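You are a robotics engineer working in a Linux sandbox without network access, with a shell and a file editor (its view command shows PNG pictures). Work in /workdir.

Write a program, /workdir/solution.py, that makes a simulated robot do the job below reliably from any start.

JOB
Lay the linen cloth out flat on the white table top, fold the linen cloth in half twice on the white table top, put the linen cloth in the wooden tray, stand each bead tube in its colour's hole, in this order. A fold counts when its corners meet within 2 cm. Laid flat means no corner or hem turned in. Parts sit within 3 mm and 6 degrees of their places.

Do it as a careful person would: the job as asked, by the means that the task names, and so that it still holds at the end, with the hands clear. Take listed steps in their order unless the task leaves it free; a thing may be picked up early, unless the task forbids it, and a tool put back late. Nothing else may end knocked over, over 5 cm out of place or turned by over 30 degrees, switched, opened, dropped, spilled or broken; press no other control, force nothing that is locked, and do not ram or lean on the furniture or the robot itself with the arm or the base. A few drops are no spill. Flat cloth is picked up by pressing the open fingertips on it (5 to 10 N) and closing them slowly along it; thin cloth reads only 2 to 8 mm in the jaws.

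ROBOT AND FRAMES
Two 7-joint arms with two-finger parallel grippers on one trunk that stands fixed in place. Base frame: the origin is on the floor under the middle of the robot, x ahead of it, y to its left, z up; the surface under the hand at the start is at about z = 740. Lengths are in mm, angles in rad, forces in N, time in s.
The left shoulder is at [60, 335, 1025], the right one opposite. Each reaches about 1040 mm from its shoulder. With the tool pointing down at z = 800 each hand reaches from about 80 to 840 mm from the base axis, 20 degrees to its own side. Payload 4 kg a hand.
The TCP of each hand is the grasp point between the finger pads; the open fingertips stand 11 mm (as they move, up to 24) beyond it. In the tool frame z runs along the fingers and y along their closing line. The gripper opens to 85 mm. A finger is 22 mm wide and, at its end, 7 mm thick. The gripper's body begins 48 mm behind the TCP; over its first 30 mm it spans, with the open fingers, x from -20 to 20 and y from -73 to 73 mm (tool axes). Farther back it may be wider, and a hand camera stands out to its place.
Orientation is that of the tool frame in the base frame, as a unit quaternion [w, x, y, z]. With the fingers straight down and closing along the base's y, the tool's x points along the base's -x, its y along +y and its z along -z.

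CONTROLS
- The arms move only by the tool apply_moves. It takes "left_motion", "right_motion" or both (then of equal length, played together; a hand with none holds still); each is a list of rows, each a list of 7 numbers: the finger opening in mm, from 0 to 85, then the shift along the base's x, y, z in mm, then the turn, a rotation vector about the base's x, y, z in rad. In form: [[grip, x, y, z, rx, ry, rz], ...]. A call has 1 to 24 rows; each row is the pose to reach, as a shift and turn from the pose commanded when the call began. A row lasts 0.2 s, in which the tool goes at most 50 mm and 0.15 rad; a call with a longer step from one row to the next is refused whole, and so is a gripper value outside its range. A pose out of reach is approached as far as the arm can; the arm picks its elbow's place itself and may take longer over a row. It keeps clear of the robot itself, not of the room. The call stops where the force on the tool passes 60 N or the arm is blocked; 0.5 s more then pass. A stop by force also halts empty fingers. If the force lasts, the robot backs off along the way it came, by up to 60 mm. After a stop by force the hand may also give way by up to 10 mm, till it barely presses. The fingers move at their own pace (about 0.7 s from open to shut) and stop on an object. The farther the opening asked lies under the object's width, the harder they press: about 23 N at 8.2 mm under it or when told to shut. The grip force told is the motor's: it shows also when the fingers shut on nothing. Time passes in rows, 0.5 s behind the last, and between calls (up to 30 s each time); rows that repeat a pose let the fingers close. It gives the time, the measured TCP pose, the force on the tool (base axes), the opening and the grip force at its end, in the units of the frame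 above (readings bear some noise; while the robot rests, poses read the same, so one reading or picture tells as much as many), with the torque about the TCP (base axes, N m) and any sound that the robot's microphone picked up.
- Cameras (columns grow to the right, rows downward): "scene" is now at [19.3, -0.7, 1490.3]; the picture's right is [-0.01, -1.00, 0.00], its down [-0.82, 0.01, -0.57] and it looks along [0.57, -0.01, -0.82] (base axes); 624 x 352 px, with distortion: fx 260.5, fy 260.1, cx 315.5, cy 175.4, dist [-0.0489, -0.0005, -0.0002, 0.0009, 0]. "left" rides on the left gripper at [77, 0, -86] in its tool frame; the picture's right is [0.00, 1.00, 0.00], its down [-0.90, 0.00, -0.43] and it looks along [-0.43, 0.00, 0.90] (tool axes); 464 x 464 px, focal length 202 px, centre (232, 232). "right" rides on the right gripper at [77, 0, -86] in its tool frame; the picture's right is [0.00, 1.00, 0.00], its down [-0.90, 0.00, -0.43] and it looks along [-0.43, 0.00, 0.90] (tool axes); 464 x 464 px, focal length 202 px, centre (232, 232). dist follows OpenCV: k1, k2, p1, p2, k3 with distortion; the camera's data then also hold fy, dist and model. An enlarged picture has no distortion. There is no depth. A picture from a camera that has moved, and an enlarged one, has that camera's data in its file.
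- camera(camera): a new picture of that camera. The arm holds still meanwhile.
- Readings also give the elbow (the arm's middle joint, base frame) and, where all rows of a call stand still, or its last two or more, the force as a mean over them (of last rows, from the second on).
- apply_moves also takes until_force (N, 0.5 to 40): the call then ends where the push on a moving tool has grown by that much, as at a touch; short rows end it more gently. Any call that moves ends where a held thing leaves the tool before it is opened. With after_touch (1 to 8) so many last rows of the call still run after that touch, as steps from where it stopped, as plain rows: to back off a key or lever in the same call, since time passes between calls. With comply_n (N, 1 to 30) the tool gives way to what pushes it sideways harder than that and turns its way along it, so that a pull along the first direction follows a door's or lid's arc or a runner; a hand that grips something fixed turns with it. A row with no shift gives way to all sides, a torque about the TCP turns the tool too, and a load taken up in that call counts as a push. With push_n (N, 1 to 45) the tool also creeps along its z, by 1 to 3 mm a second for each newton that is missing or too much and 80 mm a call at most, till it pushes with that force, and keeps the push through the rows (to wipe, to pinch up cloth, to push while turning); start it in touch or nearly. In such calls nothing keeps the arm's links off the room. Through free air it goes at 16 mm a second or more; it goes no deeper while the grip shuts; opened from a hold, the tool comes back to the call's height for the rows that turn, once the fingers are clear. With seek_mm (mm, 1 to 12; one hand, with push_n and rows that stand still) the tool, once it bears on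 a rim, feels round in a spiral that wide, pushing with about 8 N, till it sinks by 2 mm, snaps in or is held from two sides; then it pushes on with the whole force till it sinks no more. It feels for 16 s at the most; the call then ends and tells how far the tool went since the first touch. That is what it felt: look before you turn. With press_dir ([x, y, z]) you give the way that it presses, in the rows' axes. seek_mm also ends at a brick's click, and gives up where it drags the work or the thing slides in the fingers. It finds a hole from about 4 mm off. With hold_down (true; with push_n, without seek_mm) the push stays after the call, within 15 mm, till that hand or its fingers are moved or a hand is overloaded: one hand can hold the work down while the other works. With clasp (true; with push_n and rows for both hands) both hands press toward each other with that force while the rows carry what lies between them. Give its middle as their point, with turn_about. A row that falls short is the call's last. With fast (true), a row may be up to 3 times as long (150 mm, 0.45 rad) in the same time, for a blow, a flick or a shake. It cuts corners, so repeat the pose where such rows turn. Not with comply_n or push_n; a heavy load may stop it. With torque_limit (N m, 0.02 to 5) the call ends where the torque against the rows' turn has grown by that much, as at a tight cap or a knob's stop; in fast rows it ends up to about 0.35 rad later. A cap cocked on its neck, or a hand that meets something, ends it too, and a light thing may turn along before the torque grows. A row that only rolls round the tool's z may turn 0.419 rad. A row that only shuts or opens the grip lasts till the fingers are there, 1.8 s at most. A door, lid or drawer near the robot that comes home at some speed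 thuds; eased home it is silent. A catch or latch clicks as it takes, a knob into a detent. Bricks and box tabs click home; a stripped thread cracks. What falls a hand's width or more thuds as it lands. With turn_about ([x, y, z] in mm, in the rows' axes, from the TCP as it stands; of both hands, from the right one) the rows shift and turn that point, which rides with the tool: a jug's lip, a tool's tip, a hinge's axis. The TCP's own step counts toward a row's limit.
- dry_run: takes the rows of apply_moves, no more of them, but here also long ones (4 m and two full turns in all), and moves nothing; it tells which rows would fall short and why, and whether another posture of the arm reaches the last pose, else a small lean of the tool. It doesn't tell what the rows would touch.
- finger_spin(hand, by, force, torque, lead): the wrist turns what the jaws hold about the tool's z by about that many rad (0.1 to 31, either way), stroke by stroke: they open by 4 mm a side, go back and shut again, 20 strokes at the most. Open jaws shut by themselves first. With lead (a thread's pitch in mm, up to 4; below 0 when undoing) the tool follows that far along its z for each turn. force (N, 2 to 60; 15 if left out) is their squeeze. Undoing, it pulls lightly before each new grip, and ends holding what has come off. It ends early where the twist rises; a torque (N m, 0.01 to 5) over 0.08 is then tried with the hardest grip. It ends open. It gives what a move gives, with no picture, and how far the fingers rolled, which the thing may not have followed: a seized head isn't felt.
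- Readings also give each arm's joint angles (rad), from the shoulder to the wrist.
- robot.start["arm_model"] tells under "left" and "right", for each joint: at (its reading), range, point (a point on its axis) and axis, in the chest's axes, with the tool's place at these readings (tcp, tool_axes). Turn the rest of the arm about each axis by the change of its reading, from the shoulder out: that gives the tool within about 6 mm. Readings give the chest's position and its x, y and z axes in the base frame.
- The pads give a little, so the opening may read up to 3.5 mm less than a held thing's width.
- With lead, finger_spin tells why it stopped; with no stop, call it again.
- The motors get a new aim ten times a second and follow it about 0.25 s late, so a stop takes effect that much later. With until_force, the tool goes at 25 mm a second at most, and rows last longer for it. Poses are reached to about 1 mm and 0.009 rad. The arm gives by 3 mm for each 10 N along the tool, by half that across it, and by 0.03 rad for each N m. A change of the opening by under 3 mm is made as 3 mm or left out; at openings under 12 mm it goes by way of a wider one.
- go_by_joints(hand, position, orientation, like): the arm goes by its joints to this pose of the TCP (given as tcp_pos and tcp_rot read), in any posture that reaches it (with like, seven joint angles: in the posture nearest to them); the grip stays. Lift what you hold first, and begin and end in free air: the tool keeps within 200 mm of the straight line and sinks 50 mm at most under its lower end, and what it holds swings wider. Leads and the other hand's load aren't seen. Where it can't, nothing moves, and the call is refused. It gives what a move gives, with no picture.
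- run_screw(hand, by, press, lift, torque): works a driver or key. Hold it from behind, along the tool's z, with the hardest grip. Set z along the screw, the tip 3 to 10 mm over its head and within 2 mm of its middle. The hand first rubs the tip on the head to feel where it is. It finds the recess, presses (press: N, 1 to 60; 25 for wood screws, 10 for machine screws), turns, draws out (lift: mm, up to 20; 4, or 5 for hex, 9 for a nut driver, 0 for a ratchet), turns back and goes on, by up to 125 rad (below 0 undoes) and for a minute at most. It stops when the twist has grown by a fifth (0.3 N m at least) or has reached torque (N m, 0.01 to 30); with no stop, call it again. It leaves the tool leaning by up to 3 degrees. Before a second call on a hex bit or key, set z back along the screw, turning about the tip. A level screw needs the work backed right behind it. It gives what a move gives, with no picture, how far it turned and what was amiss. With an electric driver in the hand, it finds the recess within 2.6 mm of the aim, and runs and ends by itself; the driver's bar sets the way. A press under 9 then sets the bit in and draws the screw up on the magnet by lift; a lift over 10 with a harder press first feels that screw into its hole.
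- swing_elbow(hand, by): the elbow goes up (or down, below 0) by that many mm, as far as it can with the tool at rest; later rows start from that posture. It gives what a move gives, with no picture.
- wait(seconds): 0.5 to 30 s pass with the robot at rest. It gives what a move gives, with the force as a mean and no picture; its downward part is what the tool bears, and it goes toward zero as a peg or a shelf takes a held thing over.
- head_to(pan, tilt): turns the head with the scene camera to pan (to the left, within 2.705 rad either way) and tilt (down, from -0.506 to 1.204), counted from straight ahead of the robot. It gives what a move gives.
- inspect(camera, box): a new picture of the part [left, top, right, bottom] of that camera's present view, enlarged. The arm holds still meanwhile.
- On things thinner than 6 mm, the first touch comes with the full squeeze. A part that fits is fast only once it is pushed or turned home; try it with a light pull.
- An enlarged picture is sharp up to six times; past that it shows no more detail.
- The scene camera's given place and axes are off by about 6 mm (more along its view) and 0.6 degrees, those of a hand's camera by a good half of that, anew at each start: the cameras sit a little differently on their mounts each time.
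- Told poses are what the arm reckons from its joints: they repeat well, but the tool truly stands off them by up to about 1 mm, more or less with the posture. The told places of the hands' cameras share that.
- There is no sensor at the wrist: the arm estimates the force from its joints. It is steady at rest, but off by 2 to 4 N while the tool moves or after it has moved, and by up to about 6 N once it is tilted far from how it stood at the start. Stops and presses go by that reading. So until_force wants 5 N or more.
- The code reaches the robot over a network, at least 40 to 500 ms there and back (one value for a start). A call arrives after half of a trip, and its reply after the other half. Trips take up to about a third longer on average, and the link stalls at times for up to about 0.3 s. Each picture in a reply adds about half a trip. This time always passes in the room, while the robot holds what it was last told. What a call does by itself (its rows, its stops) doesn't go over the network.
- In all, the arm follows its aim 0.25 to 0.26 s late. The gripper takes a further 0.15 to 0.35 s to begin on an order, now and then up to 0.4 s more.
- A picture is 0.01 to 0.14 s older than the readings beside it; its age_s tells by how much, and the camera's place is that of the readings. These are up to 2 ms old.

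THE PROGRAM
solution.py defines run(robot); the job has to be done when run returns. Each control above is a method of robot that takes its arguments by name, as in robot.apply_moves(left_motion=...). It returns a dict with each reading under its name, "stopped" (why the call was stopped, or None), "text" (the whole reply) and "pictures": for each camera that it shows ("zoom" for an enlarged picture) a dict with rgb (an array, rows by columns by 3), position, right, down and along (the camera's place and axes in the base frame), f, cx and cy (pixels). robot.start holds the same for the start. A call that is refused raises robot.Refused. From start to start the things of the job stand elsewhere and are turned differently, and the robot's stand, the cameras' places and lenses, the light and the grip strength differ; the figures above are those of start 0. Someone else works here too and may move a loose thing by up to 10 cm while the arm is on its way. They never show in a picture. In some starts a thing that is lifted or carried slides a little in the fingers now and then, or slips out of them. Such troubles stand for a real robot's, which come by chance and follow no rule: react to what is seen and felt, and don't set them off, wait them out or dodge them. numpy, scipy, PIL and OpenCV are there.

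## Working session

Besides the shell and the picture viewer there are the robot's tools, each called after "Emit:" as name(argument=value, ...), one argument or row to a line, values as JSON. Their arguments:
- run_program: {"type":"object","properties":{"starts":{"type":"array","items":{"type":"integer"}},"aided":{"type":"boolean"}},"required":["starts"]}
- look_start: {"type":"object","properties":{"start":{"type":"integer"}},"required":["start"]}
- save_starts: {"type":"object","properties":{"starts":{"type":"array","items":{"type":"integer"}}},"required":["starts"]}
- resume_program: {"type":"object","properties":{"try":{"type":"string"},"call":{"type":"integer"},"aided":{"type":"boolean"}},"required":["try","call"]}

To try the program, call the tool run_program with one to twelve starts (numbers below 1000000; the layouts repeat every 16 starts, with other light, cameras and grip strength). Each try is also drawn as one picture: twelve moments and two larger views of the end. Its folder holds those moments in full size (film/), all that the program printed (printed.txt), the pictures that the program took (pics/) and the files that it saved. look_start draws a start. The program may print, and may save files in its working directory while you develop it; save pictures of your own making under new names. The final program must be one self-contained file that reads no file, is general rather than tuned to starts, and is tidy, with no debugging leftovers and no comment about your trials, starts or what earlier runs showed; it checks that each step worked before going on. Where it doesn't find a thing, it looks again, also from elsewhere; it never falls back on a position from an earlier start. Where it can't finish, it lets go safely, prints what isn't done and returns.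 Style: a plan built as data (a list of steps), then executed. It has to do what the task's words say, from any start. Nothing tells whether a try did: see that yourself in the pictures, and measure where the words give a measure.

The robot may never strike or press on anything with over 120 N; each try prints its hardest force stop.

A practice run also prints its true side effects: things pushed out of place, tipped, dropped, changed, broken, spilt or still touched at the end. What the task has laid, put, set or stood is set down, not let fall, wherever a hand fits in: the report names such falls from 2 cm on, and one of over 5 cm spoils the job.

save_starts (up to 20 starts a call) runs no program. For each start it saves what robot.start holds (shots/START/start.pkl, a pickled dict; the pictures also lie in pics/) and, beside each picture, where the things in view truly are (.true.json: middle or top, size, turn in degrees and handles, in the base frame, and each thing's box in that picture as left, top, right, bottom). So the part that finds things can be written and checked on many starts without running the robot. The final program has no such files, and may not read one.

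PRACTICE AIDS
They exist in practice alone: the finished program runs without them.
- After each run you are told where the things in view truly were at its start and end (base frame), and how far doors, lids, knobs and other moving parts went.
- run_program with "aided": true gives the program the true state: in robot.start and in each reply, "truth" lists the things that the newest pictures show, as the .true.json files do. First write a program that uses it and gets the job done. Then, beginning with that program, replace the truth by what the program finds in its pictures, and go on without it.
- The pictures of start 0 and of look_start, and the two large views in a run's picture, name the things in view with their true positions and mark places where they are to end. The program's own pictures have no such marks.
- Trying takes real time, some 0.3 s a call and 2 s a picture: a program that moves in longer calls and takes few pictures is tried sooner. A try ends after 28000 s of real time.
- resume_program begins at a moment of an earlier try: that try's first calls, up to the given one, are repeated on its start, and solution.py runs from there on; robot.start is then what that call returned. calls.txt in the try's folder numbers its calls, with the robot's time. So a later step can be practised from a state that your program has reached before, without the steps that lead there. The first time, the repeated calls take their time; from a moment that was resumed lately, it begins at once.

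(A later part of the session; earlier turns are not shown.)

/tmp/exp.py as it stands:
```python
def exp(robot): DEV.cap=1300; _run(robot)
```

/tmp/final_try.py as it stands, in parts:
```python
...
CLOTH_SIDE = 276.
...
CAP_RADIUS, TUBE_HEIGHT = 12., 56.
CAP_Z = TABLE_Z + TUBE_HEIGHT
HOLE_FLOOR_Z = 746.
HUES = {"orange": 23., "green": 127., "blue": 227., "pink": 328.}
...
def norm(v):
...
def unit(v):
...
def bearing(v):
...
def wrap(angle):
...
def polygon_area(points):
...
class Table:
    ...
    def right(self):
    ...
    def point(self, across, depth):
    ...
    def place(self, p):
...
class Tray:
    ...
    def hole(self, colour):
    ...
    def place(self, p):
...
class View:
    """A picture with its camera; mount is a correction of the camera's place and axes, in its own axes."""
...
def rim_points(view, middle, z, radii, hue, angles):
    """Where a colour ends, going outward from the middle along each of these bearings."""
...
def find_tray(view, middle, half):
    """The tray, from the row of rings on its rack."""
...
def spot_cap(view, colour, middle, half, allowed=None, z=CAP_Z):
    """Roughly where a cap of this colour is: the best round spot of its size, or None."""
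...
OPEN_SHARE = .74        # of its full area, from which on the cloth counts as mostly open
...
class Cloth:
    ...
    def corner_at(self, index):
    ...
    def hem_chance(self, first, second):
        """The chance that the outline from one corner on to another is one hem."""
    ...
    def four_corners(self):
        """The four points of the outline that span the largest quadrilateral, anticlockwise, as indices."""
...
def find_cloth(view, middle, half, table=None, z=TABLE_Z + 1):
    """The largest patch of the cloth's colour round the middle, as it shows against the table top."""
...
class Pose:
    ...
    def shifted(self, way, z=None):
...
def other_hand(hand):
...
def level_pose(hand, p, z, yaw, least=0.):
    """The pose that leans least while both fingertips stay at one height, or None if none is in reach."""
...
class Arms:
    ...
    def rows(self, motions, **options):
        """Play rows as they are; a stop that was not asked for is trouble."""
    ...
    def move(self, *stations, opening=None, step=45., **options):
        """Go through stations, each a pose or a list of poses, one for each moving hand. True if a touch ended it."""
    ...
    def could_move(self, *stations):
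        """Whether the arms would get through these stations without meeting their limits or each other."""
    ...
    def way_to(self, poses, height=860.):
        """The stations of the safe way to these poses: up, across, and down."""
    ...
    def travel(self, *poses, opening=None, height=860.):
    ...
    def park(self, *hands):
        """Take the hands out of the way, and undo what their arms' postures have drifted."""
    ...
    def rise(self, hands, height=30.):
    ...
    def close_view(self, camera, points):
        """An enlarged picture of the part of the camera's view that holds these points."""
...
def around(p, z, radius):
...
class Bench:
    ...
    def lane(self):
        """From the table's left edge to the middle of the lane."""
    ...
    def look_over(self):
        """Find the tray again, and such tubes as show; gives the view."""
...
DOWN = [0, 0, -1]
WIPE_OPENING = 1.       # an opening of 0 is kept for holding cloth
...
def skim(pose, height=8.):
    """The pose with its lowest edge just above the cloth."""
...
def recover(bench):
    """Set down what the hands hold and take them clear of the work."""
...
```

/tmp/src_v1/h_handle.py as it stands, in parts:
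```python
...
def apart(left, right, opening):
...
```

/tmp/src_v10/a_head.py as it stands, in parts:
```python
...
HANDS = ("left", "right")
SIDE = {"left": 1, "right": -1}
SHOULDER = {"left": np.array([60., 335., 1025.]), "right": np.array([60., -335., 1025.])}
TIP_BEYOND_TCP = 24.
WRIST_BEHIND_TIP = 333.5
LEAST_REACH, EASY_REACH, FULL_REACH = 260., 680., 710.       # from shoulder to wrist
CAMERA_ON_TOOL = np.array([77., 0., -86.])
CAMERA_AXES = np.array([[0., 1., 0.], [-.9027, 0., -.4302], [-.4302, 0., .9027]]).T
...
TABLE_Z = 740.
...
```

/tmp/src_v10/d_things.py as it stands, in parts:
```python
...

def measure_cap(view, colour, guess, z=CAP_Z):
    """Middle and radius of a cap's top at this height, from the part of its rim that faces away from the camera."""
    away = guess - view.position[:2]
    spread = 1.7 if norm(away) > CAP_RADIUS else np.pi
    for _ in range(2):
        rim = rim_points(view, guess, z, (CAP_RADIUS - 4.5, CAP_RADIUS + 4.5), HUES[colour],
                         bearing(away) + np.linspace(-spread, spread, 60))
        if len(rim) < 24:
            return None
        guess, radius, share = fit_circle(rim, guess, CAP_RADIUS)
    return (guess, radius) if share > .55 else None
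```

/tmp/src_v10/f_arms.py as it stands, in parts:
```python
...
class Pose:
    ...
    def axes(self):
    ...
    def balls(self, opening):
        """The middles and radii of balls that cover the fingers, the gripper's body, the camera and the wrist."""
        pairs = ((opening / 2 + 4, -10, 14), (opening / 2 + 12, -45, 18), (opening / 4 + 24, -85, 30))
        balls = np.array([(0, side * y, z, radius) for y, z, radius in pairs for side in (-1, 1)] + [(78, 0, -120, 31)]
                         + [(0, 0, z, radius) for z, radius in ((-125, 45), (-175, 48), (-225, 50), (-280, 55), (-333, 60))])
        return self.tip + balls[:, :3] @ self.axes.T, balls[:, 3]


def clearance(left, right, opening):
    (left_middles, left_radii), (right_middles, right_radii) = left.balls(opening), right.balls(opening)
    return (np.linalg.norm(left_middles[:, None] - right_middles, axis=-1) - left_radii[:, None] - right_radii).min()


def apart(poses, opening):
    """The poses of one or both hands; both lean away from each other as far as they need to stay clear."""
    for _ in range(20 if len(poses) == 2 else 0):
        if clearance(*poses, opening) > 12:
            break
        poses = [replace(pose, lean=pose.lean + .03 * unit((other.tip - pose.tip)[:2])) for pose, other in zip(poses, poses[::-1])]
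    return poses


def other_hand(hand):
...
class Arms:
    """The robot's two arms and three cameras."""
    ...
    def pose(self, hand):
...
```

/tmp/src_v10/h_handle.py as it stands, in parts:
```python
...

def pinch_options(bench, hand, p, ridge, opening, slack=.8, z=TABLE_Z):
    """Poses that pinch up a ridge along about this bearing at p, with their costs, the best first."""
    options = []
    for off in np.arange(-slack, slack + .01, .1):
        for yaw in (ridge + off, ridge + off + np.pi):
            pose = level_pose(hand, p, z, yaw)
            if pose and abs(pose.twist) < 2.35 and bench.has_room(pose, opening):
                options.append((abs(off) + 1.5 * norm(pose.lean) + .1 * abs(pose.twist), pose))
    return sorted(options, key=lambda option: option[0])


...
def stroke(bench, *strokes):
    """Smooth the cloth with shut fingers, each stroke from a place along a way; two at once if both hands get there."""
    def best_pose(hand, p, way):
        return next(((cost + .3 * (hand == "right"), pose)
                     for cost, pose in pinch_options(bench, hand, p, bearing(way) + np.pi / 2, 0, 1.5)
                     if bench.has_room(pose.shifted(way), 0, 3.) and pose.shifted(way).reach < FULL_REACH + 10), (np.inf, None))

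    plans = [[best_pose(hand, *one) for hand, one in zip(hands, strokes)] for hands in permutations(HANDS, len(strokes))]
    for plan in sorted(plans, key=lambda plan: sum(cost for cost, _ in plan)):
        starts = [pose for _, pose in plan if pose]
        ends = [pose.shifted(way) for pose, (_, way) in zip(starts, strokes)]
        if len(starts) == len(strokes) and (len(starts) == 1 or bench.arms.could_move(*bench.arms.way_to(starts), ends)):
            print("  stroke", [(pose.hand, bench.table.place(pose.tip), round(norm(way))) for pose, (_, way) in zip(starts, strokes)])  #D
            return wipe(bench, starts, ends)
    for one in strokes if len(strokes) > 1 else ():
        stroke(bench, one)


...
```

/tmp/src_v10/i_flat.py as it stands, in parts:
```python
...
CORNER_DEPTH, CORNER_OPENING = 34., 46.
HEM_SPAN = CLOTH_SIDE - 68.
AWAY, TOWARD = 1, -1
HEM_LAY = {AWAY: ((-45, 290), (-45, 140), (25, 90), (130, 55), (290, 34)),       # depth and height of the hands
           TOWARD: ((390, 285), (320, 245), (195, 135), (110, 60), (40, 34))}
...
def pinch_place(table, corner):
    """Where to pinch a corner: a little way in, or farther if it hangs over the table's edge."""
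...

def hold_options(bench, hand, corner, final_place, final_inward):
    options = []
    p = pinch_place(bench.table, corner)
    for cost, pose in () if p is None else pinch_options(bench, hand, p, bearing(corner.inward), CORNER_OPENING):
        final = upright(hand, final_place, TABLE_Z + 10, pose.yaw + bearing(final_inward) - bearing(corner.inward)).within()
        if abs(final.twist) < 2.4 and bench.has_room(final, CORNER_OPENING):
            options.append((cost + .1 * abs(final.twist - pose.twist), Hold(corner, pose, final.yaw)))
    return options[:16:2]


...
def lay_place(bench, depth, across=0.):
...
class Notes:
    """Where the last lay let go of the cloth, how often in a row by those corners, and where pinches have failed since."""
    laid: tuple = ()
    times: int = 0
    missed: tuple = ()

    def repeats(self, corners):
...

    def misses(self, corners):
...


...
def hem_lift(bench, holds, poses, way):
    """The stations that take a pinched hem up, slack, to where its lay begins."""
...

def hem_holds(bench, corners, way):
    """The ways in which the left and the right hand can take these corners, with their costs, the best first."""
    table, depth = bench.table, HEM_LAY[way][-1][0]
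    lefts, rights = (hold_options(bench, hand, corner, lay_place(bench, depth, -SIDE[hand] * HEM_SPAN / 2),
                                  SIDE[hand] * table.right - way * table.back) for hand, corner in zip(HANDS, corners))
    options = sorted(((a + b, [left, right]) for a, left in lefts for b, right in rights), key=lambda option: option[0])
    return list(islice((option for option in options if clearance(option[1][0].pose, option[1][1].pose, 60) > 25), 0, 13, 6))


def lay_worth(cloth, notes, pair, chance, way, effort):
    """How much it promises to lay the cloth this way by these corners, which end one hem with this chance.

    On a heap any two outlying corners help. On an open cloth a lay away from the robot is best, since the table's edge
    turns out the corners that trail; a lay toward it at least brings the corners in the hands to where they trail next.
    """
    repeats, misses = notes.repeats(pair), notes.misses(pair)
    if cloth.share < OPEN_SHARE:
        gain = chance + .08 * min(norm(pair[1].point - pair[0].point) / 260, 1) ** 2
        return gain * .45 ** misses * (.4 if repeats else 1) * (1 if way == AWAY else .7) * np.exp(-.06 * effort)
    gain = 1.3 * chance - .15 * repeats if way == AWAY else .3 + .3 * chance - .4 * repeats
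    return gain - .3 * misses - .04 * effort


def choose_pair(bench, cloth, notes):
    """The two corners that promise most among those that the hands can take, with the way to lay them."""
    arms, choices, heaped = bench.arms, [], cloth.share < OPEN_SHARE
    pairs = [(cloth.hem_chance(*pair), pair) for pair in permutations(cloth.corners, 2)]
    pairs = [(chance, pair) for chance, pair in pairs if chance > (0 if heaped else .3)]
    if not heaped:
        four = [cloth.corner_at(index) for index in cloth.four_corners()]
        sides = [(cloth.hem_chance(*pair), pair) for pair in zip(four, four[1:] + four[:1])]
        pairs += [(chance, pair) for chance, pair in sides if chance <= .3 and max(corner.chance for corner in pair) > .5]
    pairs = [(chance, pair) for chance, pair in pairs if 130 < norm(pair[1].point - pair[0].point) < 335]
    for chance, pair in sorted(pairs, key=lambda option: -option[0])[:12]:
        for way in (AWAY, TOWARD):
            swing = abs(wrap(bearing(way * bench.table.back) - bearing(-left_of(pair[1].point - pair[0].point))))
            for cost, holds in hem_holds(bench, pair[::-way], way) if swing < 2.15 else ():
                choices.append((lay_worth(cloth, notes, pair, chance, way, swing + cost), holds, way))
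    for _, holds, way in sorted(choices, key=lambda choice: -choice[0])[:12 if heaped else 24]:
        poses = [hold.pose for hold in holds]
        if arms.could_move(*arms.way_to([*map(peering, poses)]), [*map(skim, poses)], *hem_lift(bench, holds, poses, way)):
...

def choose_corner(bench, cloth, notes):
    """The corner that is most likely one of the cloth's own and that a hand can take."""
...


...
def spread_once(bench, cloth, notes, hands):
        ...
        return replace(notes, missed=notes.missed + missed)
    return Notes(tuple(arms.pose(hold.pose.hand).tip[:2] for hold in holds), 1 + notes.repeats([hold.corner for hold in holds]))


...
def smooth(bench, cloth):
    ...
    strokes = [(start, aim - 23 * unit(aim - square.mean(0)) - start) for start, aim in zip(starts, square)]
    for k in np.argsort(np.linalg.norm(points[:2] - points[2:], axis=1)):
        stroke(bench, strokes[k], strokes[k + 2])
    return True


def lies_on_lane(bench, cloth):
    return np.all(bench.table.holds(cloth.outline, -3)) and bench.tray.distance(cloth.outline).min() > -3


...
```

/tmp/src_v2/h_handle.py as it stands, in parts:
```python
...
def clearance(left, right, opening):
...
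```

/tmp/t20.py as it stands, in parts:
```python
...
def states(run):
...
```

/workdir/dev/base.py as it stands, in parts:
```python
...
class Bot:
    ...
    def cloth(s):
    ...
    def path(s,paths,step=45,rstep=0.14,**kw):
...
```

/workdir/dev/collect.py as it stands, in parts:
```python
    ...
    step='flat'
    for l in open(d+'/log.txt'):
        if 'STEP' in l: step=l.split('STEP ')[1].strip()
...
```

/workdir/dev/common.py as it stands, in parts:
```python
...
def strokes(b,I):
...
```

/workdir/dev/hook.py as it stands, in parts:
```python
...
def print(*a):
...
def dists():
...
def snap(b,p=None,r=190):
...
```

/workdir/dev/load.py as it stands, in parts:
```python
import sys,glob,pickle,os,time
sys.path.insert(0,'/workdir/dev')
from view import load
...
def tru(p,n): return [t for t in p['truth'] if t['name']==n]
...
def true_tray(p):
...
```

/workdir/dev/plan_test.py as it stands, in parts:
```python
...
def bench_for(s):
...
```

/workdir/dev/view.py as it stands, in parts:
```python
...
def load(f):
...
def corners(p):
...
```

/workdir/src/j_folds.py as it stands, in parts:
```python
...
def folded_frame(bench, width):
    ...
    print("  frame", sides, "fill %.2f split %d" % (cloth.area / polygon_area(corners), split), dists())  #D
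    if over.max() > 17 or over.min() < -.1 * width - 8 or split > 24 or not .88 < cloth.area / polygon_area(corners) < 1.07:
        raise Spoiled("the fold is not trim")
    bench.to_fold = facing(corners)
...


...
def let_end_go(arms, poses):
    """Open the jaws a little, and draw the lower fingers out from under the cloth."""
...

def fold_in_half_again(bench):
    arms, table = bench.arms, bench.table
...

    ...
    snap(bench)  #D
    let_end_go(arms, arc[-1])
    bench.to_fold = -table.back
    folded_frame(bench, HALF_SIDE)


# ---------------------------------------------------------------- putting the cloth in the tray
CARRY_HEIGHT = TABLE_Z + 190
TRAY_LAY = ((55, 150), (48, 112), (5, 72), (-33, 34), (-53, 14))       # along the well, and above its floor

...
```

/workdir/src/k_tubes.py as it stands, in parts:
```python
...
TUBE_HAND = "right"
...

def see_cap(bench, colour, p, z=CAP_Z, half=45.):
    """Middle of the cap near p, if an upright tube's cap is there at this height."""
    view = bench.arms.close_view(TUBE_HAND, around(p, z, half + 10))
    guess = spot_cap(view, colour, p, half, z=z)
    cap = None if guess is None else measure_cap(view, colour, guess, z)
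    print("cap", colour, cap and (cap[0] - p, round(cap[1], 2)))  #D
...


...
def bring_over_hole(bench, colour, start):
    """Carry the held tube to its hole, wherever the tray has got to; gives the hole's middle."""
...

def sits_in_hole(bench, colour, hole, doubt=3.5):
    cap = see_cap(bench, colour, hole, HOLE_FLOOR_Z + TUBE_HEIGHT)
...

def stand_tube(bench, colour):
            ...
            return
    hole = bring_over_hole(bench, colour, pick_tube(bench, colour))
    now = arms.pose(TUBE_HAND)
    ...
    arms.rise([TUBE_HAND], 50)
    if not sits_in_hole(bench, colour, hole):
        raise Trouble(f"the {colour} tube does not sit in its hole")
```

```bash
cd /workdir; python3 - <<'E'
p='src/f_arms.py'; s=open(p).read()
s=s.replace('''        return self.tip + balls[:, :3] @ self.axes.T, balls[:, 3]

''','''        return self.tip + balls[:, :3] @ self.axes.T, balls[:, 3]

    def arm_line(self):
        """Points along the arm, from the gripper's body over the wrist and the raised elbow to the shoulder."""
        shoulder, wrist = SHOULDER[self.hand], self.tip - WRIST_BEHIND_TIP * self.axes[:, 2]
        way = unit(wrist - shoulder)
        along = min((UPPER_ARM ** 2 - FOREARM ** 2 + self.reach ** 2) / (2 * self.reach), UPPER_ARM)
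        elbow = shoulder + along * way + np.sqrt(UPPER_ARM ** 2 - along ** 2) * unit([0, 0, 1] - way[2] * way)
        joints = self.tip - 125 * self.axes[:, 2], wrist, elbow, shoulder
        return np.vstack([np.linspace(start, end, 8) for start, end in zip(joints, joints[1:])])


def arm_gap(left, right):
    """How near the middle lines of the two arms come to each other."""
    return np.linalg.norm(left.arm_line()[:, None] - right.arm_line(), axis=-1).min()

''')
open(p,'w').write(s)
p='src/a_head.py'; s=open(p).read()
s=s.replace("WRIST_BEHIND_TIP = 333.5\n","WRIST_BEHIND_TIP, FOREARM, UPPER_ARM = 333.5, 315., 420.\n")
open(p,'w').write(s)
E
cat > /tmp/t44.py <<'E'
import sys; sys.path.insert(0,'/workdir/dev')
from load import *
import re
class A: pass
out=[]
for d in sorted(glob.glob('/workdir/runs/0[67][238]_start*')):
    fs=sorted(glob.glob(d+'/d*_corner_near.pkl')); ns=[int(os.path.basename(f)[1:4]) for f in fs]
    log=open(d+'/log.txt').read()
    bl=[int(x) for x in re.findall(r'\[(\d+) \d+s\] (?:STOPPED|SHORT).*other arm',log)]
    for f,n in zip(fs,ns):
        if n-1 in ns:
            a=A(); a.reading=pickle.load(open(f,'rb'))['read']; P=[Arms.pose(a,h) for h in HANDS]
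            Q=[replace(p,tip=p.tip+p.axes@[12,0,100]) for p in P]
            out.append((round(arm_gap(*Q)),round(arm_gap(*P)),'BLOCK' if any(n<b<=n+4 for b in bl) else '',d[14:],n))
for o in sorted(out)[:42]: print(*o,end=' | ')
print(len(out),sum(o[2]!='' for o in out))
E
python3 /tmp/t44.py
```

```text
45 57 BLOCK 073_start64 368 | 45 63  073_start64 466 | 48 70 BLOCK 073_start64 72 | 53 52  073_start64 192 | 55 40 BLOCK 073_start64 144 | 60 73 BLOCK 073_start69 454 | 63 60 BLOCK 073_start69 70 | 70 54 BLOCK 073_start69 332 | 79 58 BLOCK 073_start64 107 | 79 66 BLOCK 073_start69 303 | 81 67  073_start78 79 | 82 130  073_start69 359 | 86 85  073_start64 52 | 95 93  073_start67 428 | 96 77  073_start75 198 | 100 92  073_start72 86 | 102 93  073_start75 63 | 102 101  073_start67 231 | 102 101  073_start67 343 | 103 86  073_start68 47 | 103 87  073_start69 34 | 103 106  073_start66 50 | 104 84  073_start75 178 | 105 87  073_start73 33 | 108 85  073_start66 67 | 108 110  073_start67 500 | 109 99  073_start78 498 | 113 89  073_start65 64 | 114 98  073_start68 272 | 115 102  073_start68 404 | 120 114  073_start78 98 | 123 112  073_start68 303 | 124 131  073_start73 71 | 128 146  073_start68 185 | 129 127  073_start75 298 | 134 119  073_start68 369 | 134 126  073_start72 105 | 136 188  073_start73 201 | 140 157  073_start78 516 | 141 146  073_start75 161 | 145 165  073_start69 81 | 147 136  073_start67 550 | 125 8
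```

```bash
cd /workdir; python3 - <<'E'
p='src/h_handle.py'; s=open(p).read()
s=s.replace("def pinch_options(bench, hand, p, ridge, opening, slack=.8, z=TABLE_Z):","def pinch_options(bench, hand, p, ridge, opening, slack=.8, z=TABLE_Z, least_lean=0.):")
s=s.replace("pose = level_pose(hand, p, z, yaw)\n","pose = level_pose(hand, p, z, yaw, least_lean)\n")
s=s.replace("""        if len(starts) == len(strokes) and (len(starts) == 1 or bench.arms.could_move(*bench.arms.way_to(starts), ends)):
""","""        if len(starts) == len(strokes) and (len(starts) == 1 or arm_gap(*starts) > ARM_GAP
                                            and bench.arms.could_move(*bench.arms.way_to(starts), ends)):
""")
open(p,'w').write(s)
p='src/a_head.py'; s=open(p).read()
s=s.replace("CAMERA_ON_TOOL =","ARM_GAP = 92.                                               # the least between the arms' middle lines\nCAMERA_ON_TOOL =")
open(p,'w').write(s)

p='src/i_flat.py'; s=open(p).read()
s=s.replace('''def hold_options(bench, hand, corner, final_place, final_inward):
    options = []
    p = pinch_place(bench.table, corner)
    for cost, pose in () if p is None else pinch_options(bench, hand, p, bearing(corner.inward), CORNER_OPENING):''','''def hold_options(bench, hand, corner, final_place, final_inward, lean=0.):
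    options = []
    p = pinch_place(bench.table, corner)
    for cost, pose in () if p is None else pinch_options(bench, hand, p, bearing(corner.inward), CORNER_OPENING, least_lean=lean):''')
old=s[s.index("def hem_holds"):s.index("def choose_corner")]
new='''def hem_holds(bench, corners, way):
    """The ways in which the left and the right hand can take these corners, with their costs, the best first.

    Where the arms would cross too closely, the hands lean so that their wrists stay apart.
    """
    table, depth = bench.table, HEM_LAY[way][-1][0]
    options = [[], []]
    for lean in (0., .4, .65):
        for found, hand, corner in zip(options, HANDS, corners):
            found += hold_options(bench, hand, corner, lay_place(bench, depth, -SIDE[hand] * HEM_SPAN / 2),
                                  SIDE[hand] * table.right - way * table.back, lean)
        pairs = sorted(((a + b, [left, right]) for a, left in options[0] for b, right in options[1]), key=lambda pair: pair[0])
        clear = ((cost, holds) for cost, holds in pairs
                 if arm_gap(holds[0].pose, holds[1].pose) > ARM_GAP and clearance(holds[0].pose, holds[1].pose, 60) > 25)
        if (best := list(islice(clear, 0, 13, 6))) or not pairs:
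            return best
    return []


def swing_of(bench, holds, way):
    """By how much a lay of these corners turns the cloth round."""
    return wrap(bearing(bench.table.right) - bearing(holds[1].corner.point - holds[0].corner.point))


def lay_worth(cloth, notes, pair, chance, way, swing, cost):
    """How much it promises to lay the cloth this way by these corners, which end one hem with this chance.

    On a heap any two outlying corners help. On an open cloth a lay away from the robot is best, since the table's edge
    turns out the hem that trails; so the hems take turns in the hands, always round the cloth the same way.
    """
    repeats, misses, effort = notes.repeats(pair), notes.misses(pair), abs(swing) + cost
    if cloth.share < OPEN_SHARE:
        gain = chance + .08 * min(norm(pair[1].point - pair[0].point) / 260, 1) ** 2
        return gain * .45 ** misses * (.4 if repeats else 1) * (1 if way == AWAY else .7) * np.exp(-.06 * effort)
    gain = .35 + chance if way == AWAY else .25 + .3 * chance
    return gain - .5 * repeats - .5 * (swing * notes.swing < -.6) - .3 * misses - .03 * effort


def choose_pair(bench, cloth, notes):
    """The two corners that promise most among those that the hands can take, with the way to lay them."""
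    arms, choices, heaped = bench.arms, [], cloth.share < OPEN_SHARE
    pairs = [(cloth.hem_chance(*pair), pair) for pair in permutations(cloth.corners, 2)]
    pairs = [(chance, pair) for chance, pair in pairs if chance > (0 if heaped else .3)]
    if not heaped:
        four = [cloth.corner_at(index) for index in cloth.four_corners()]
        sides = [(cloth.hem_chance(*pair), pair) for pair in zip(four, four[1:] + four[:1])]
        pairs += [(chance, pair) for chance, pair in sides if chance <= .3 and max(corner.chance for corner in pair) > .5]
    pairs = [(chance, pair) for chance, pair in pairs if 130 < norm(pair[1].point - pair[0].point) < 335]
    for chance, pair in sorted(pairs, key=lambda option: -option[0])[:12]:
        for way in (AWAY, TOWARD):
            swing = swing_of(bench, pair[::-way])
            for cost, holds in hem_holds(bench, pair[::-way], way) if abs(swing) < 2.15 else ():
                choices.append((lay_worth(cloth, notes, pair, chance, way, swing, cost), holds, way))
    for _, holds, way in sorted(choices, key=lambda choice: -choice[0])[:12 if heaped else 24]:
        poses = [hold.pose for hold in holds]
        if arms.could_move(*arms.way_to([*map(peering, poses)]), [*map(skim, poses)], *hem_lift(bench, holds, poses, way)):
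            print("  choice %.2f" % _, "swing %.1f" % swing_of(bench, [h.corner for h in holds]), "best", np.round(sorted(pair[0] for pair in pairs)[-3:], 2).tolist())  #D
            return holds, way
    return None


'''
new=new.replace('''def swing_of(bench, holds, way):
    """By how much a lay of these corners turns the cloth round."""
    return wrap(bearing(bench.table.right) - bearing(holds[1].corner.point - holds[0].corner.point))''','''def swing_of(bench, corners):
    """By how much the cloth is turned round if it is laid with these corners in the left and the right hand."""
    return wrap(bearing(bench.table.right) - bearing(corners[1].point - corners[0].point))''')
s=s.replace(old,new)
s=s.replace('''    """Where the last lay let go of the cloth, how often in a row by those corners, and where pinches have failed since."""
    laid: tuple = ()
    times: int = 0
    missed: tuple = ()
''','''    """What the next lay should know of those before it."""
    laid: tuple = ()        # where the last one let go of the cloth
    times: int = 0          # how many in a row were by those corners
    swing: float = 0.       # the last marked turn that the cloth was given
    missed: tuple = ()      # where pinches have failed since
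''')
s=s.replace('''    return Notes(tuple(arms.pose(hold.pose.hand).tip[:2] for hold in holds), 1 + notes.repeats([hold.corner for hold in holds]))
''','''    corners = [hold.corner for hold in holds]
    swing = swing_of(bench, corners) if pair and cloth.share > .6 else 0.
    return Notes(tuple(arms.pose(hold.pose.hand).tip[:2] for hold in holds), 1 + notes.repeats(corners),
                 np.sign(swing) if abs(swing) > .8 else notes.swing * bool(swing))
''')
s=s.replace('''    for k in np.argsort(np.linalg.norm(points[:2] - points[2:], axis=1)):
        stroke(bench, strokes[k], strokes[k + 2])
    return True
''','''    try:
        for k in np.argsort(np.linalg.norm(points[:2] - points[2:], axis=1)):
            stroke(bench, strokes[k], strokes[k + 2])
    except Trouble as trouble:
        print(f"Smoothing was cut short: {trouble}.")
        recover(bench)
    return True
''')
s=s.replace("swing: float = 0.       # the last marked turn that the cloth was given","swing: float = 0.       # the sense of the last quarter turn that the open cloth was given")
open(p,'w').write(s)
E
cat /tmp/t30.py
```

```text
import sys; sys.path.insert(0,'/tmp')
from t20 import *
L.print=lambda *a:None
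for s,f,p,C in states('068'):
    t=tru(p,'linen cloth')[0]
    if t['lies_open']<.74 or s not in (48,53,60,61): continue
    b=bench_for(s%16); b.tubes={}; v=View(p,p['camera'],p['mount']); c=find_cloth(v,C[:,:2].mean(0),300)
    b.arms.could_move=lambda *a:True; b.arms.way_to=lambda *a:[]
    cs=[c.corner_at(i) for i in c.four_corners()]; P=np.array([k.point for k in cs]); pl=b.table.place(P); m=pl.mean(0)
    nm=lambda q:('F' if b.table.place(q)[1]>m[1] else 'N')+('R' if b.table.place(q)[0]>m[0] else 'L')
    d={nm(k.point):int(np.linalg.norm(C[:,:2]-k.point,axis=1).min()) for k in cs}
    t0=time.time(); r=choose_pair(b,c,Notes())
    print(s,f[-21:-18],'%.2f'%c.share,{k:v for k,v in d.items() if v>9},c.is_open(),r and ([nm(h.corner.point)+'%d'%np.linalg.norm(C[:,:2]-h.corner.point,axis=1).min() for h in r[0]],r[1]),'%.1fs'%(time.time()-t0))
```

```bash
cd /workdir; cat > /tmp/t30.py <<'E'
import sys; sys.path.insert(0,'/tmp')
from t20 import *
L.print=lambda *a:None
n=0
for s,f,p,C in states('073'):
    t=tru(p,'linen cloth')[0]
    if t['lies_open']<.8 or s not in (64,67,69,68): continue
    n+=1
    if n%5: continue
    b=bench_for(s%16); b.tubes={}; v=View(p,p['camera'],p['mount']); c=find_cloth(v,C[:,:2].mean(0),300)
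    b.arms.could_move=lambda *a:True; b.arms.way_to=lambda *a:[]
    cs=[c.corner_at(i) for i in c.four_corners()]; P=np.array([k.point for k in cs]); pl=b.table.place(P); m=pl.mean(0)
    nm=lambda q:('F' if b.table.place(q)[1]>m[1] else 'N')+('R' if b.table.place(q)[0]>m[0] else 'L')
    d={nm(k.point):int(np.linalg.norm(C[:,:2]-k.point,axis=1).min()) for k in cs}
    t0=time.time(); out=[]
    for sw in (1,-1):
        r=choose_pair(b,c,Notes((b.table.point(b.lane()-105,295),b.table.point(b.lane()+105,295)),1,sw))
        out.append(r and (sw,[nm(h.corner.point)+'%d/%.1f'%(np.linalg.norm(C[:,:2]-h.corner.point,axis=1).min(),norm(h.pose.lean)) for h in r[0]],r[1]))
    print(s,f[-21:-18],'%.2f'%c.share,{k:v for k,v in d.items() if v>9},*out,'%.1fs'%(time.time()-t0))
E
python3 /tmp/t30.py | tr -d "'"
```

```text
64 115 0.87 {FL: 10} (1, [FR1/0.3, NR2/0.5], 1) (-1, [FR1/0.3, NR2/0.5], 1) 1.1s
64 176 0.95 {FL: 10} (1, [FR1/0.7, NR2/0.1], 1) (-1, [FR1/0.7, NR2/0.1], 1) 0.7s
64 248 0.80 {NL: 37} (1, [FR2/0.4, NR1/0.4], 1) (-1, [FL1/0.5, FR2/0.3], 1) 1.0s
64 319 0.86 {NL: 35} (1, [FL0/0.5, FR1/0.3], 1) (-1, [FL0/0.5, FR1/0.3], 1) 1.0s
64 388 0.90 {NL: 22} (1, [FR0/0.3, NR1/0.4], 1) (-1, [FL1/0.5, FR0/0.4], 1) 1.0s
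64 462 0.86 {NL: 22} (1, [FR3/0.6, NR1/0.1], 1) (-1, [FL0/0.5, FR3/0.3], 1) 0.9s
67 173 0.89 {NR: 24} (1, [FL4/0.0, FR2/0.4], 1) (-1, [FL4/0.0, FR2/0.4], 1) 0.6s
67 245 0.87 {FR: 29} (1, [FR29/0.0, NR3/0.0], 1) (-1, [NL2/0.0, FL3/0.6], 1) 0.6s
67 310 0.91 {FR: 27} (1, [FR27/0.0, NR4/0.0], 1) (-1, [NL2/0.0, FL1/0.7], 1) 0.6s
67 387 0.82 {NR: 21} (1, [FR2/0.0, NR21/0.4], 1) (-1, [NL0/0.0, FL6/0.6], 1) 0.6s
67 454 0.87 {FR: 27} (1, [NL2/0.0, FL0/0.7], 1) (-1, [NL2/0.0, FL0/0.7], 1) 0.6s
68 251 0.90 {} (1, [FL6/0.0, FR3/0.0], 1) (-1, [FL6/0.0, FR3/0.0], 1) 0.6s
68 329 0.92 {} (1, [FR2/0.0, NR2/0.0], 1) (-1, [NL1/0.0, FL1/0.6], 1) 0.6s
68 400 0.87 {NR: 16, FL: 14} (1, [FR1/0.0, NR16/0.0], 1) (-1, [NL1/0.0, NR16/0.0], -1) 0.6s
69 113 0.93 {NR: 12} (1, [FR3/0.3, NR12/0.4], 1) (-1, [FL3/0.5, FR3/0.4], 1) 1.0s
69 199 0.92 {} (1, [FR3/0.2, NR10/0.4], 1) (-1, [NL1/0.0, NR10/0.1], -1) 1.5s
69 310 0.81 {NL: 38} (1, [FR1/0.2, NR0/0.5], 1) (-1, [FL2/0.5, FR1/0.3], 1) 0.9s
69 429 0.87 {} (1, [FR8/0.4, NR1/0.2], 1) (-1, [FL37/0.2, FR8/0.3], 1) 1.2s
```

```bash
cd /workdir; cat > /tmp/t45.py <<'E'
import sys; sys.path.insert(0,'/workdir/dev')
from load import *
for d in sorted(glob.glob('/workdir/runs/0[67][38]_start*')):
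    log=open(d+'/log.txt').read()
    if 'STEP stand the green' not in log: continue
    for f in sorted(glob.glob(d+'/d*_look_over.pkl'))[-4::3]:
        p=load(f); v=View(p,p['camera'],p['mount'])
        try: T=true_tray(p)
        except Exception: continue
        tubes=[np.array(t['centre']) for t in tru(p,'bead tube')]; tr=find_tray(v,T.rack,200); out=[]
        for c in HUES:
            h=(tr or T).hole(c); inside=any(norm(t[:2]-h)<8 for t in tubes); s=spot_cap(v,c,h,45,z=802)
            out.append('%s %s'%('IN ' if inside else 'out','None' if s is None else round(norm(s-h))))
        print(d[14:],os.path.basename(f)[:4],tr is not None,out)
E
python3 /tmp/t45.py
```

```text
068_start49 d316 True ['out 11', 'out None', 'out 30', 'out None']
068_start49 d358 True ['IN  0', 'IN  3', 'IN  2', 'out None']
068_start58 d171 True ['out 28', 'out None', 'out 44', 'out None']
068_start58 d213 True ['IN  2', 'IN  3', 'IN  3', 'out None']
068_start59 d253 True ['IN  2', 'IN  2', 'out 44', 'out None']
068_start59 d327 True ['IN  2', 'IN  2', 'IN  2', 'out None']
068_start62 d194 True ['IN  2', 'out None', 'out 40', 'out None']
068_start62 d237 True ['IN  0', 'IN  4', 'IN  2', 'out 44']
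073_start65 d159 True ['out 12', 'out None', 'out 32', 'out None']
073_start65 d201 True ['IN  0', 'IN  3', 'IN  2', 'out None']
073_start70 d192 True ['IN  2', 'IN  2', 'out 39', 'out None']
073_start70 d210 True ['IN  2', 'IN  2', 'out 39', 'out None']
073_start72 d227 True ['IN  0', 'out None', 'out 47', 'out None']
073_start72 d257 True ['IN  0', 'IN  2', 'IN  2', 'out 45']
073_start73 d296 True ['out 23', 'out None', 'out 44', 'out None']
073_start73 d338 True ['IN  2', 'IN  2', 'IN  2', 'out None']
```

```bash
cd /workdir; python3 - <<'E'
p='src/k_tubes.py'; s=open(p).read()
old=s[s.index("def sits_in_hole"):s.index("    hole = bring_over_hole(bench, colour, pick_tube")]
new='''def sits_in_hole(bench, colour):
    """Whether the tube's cap shows over its hole, at the height that it has there."""
    view, hole = bench.look_over(), bench.tray.hole(colour)
    cap = spot_cap(view, colour, hole, 45, z=HOLE_FLOOR_Z + TUBE_HEIGHT)
    print("sits", cap is not None and cap - hole)  #D
    if cap is not None and norm(cap - hole) < 7:
        bench.placed.add(colour)
        bench.tubes[colour] = hole
    return colour in bench.placed


def stand_tube(bench, colour):
    arms = bench.arms
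    if not bench.setbacks[colour, "let go"]:
        bench.look_over()
    elif sits_in_hole(bench, colour):
        return
'''
s=s.replace(old,new)
s=s.replace("    if not sits_in_hole(bench, colour, hole):","    if not sits_in_hole(bench, colour):")
s=s.replace('''def see_cap(bench, colour, p, z=CAP_Z, half=45.):
    """Middle of the cap near p, if an upright tube's cap is there at this height."""
    view = bench.arms.close_view(TUBE_HAND, around(p, z, half + 10))
    guess = spot_cap(view, colour, p, half, z=z)
    cap = None if guess is None else measure_cap(view, colour, guess, z)''','''def see_cap(bench, colour, p):
    """Middle of the cap near p, if a tube stands upright on the table there."""
    view = bench.arms.close_view(TUBE_HAND, around(p, CAP_Z, 55))
    guess = spot_cap(view, colour, p, 45)
    cap = None if guess is None else measure_cap(view, colour, guess)''')
open(p,'w').write(s)
p='src/d_things.py'; s=open(p).read()
s=s.replace('''def measure_cap(view, colour, guess, z=CAP_Z):
    """Middle and radius of a cap's top at this height, from''','''def measure_cap(view, colour, guess):
    """Middle and radius of a cap's top, from''').replace("rim = rim_points(view, guess, z, (CAP_RADIUS","rim = rim_points(view, guess, CAP_Z, (CAP_RADIUS")
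open(p,'w').write(s)
p='src/i_flat.py'; s=open(p).read()
s=s.replace("gain - .5 * repeats - .5 * (swing","gain - .6 * repeats - .55 * (swing")
open(p,'w').write(s)
p='src/j_folds.py'; s=open(p).read()
s=s.replace("TRAY_LAY = ((55, 150), (48, 112), (5, 72), (-33, 34), (-53, 14))","TRAY_LAY = ((60, 150), (53, 112), (11, 72), (-26, 34), (-45, 14))")
s=s.replace('''def fold_in_half_again(bench):''','''def pat_down(bench, corner, inward):
    """Brush outward over a folded corner that may stand up, and press it flat."""
    arms = bench.arms
    options = [option for hand in HANDS for option in pinch_options(bench, hand, corner + 14 * inward, bearing(inward) + np.pi / 2, 0, .6)]
    if options:
        pose = min(options, key=lambda option: option[0])[1]
        arms.park(other_hand(pose.hand))
        arms.travel(skim(pose.shifted(24 * inward), 15.), opening=WIPE_OPENING, height=820.)
        arms.move(*[skim(pose, 10.)] * 2, step=8)
        arms.rows({pose.hand: [[WIPE_OPENING, 0, 0, 0, 0, 0, 0]] * 6}, push_n=4, press_dir=DOWN)
        arms.rise([pose.hand], 50)


def fold_in_half_again(bench):''')
s=s.replace('''    let_end_go(arms, arc[-1])
    bench.to_fold = -table.back
''','''    let_end_go(arms, arc[-1])
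    snap(bench); print("  before pat", dists())  #D
    bench.to_fold = -table.back
    pat_down(bench, corner, -unit(table.back + table.right))
''')
s=s.replace('''    if over.max() > 17 or over.min() < -.1 * width - 8 or split > 24 or not .88 < cloth.area / polygon_area(corners) < 1.07:
''','''    short = over.min() < -.1 * width - 8 or width == CLOTH_SIDE and over[1::2].min() < -10
    if over.max() > 17 or short or split > 24 or not .88 < cloth.area / polygon_area(corners) < 1.07:
''')
open(p,'w').write(s)
E
grep -h 'frame \[2' runs/06[2-8]_*/log.txt | sed -E 's/.*frame \[([^]]*)\].*(\{.*\})/\1 \2/' | sort -u | awk '$2<132||$4<132' | head; python3 /tmp/t40.py | tail -16 | cut -c1-80 | sed -n '1p;3p;12,13p'; echo "def exp(robot): DEV.cap=900; _run(robot)" > /tmp/exp.py; sh dev/mk.sh
```

```text
282.2 139.8 283.4 124.9 {'10': 13, '32': 9}
282.5 139.7 279.1 124.2 {'10': 13, '32': 10}
0 [723. 426.] l lean(b,r) 0.18 0.70 reach 673-703 err 0.001 q6 1.80 q4 0.80 gap 
2 [723. 497.] l lean(b,r) 0.24 0.62 reach 666-697 err 0.000 q6 1.80 q4 0.90 gap 
11 [360. 313.] l lean(b,r) 0.09 0.65 reach 254-263 err 0.001 q6 0.60 q4 2.50 gap
12 [360. 263.] l lean(b,r) 0.06 0.62 reach 265-268 err 0.000 q6 0.50 q4 2.50 gap
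```

```bash
cd /workdir; python3 /tmp/t40.py | tail -16 | cut -c14-90 | sed -n '1,3p;12,13p'; grep -h -A1 'tent' runs/073_start69/log.txt runs/068_*/log.txt | grep -v '^--' | sed -E "s/'//g; s/ +/ /g" | grep -B1 Could | cut -c1-170; grep -c . runs/073_start*/log.txt | tr '\n' ' '; grep -h -c POSTURE runs/073_start*/log.txt | tr '\n' ' '
```

```text
 l lean(b,r) 0.18 0.70 reach 673-703 err 0.001 q6 1.80 q4 0.80 gap 5.0 r lean
 l lean(b,r) 0.16 0.69 reach 245-262 err 0.000 q6 0.70 q4 2.50 gap 5.2 r lean
 l lean(b,r) 0.24 0.62 reach 666-697 err 0.000 q6 1.80 q4 0.90 gap 4.4 r lean
] l lean(b,r) 0.09 0.65 reach 254-263 err 0.001 q6 0.60 q4 2.50 gap 4.1 r lea
] l lean(b,r) 0.06 0.62 reach 265-268 err 0.000 q6 0.50 q4 2.50 gap 3.0 r lea
[132 336s] tent [2.1, 2.1] seen [[105.0, 94.0], [100.0, 104.0]] true [-93.5 -83. 102. 103.1] [-128.3 127.2 140.2 -130.6]
[135 343s] Could not fold the cloth in half: the ridge did not run along the cloths middle.
--
[105 244s] tent [2.1, 2.1] seen [[117.0, 93.0], [102.0, 98.0]] true [ 97.8 115.5 -90. -103.5] [ 152.2 -122.6 -139.3 131.3]
[108 251s] Could not fold the cloth in half: the ridge did not run along the cloths middle.
[198 480s] tent [2.1, 2.1] seen [[103.0, 85.0], [102.0, 98.0]] true [ 97. 100.9 -82.9 -103. ] [ 137.2 -132.2 -140.5 126.6]
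[201 486s] Could not fold the cloth in half: the ridge did not run along the cloths middle.
runs/073_start64/log.txt:178 runs/073_start65/log.txt:73 runs/073_start66/log.txt:83 runs/073_start67/log.txt:156 runs/073_start68/log.txt:158 runs/073_start69/log.txt:193 runs/073_start70/log.txt:83 runs/073_start72/log.txt:90 runs/073_start73/log.txt:124 runs/073_start75/log.txt:166 runs/073_start77/log.txt:86 runs/073_start78/log.txt:174 10 0 1 1 1 5 0 0 0 3 0 1 
```

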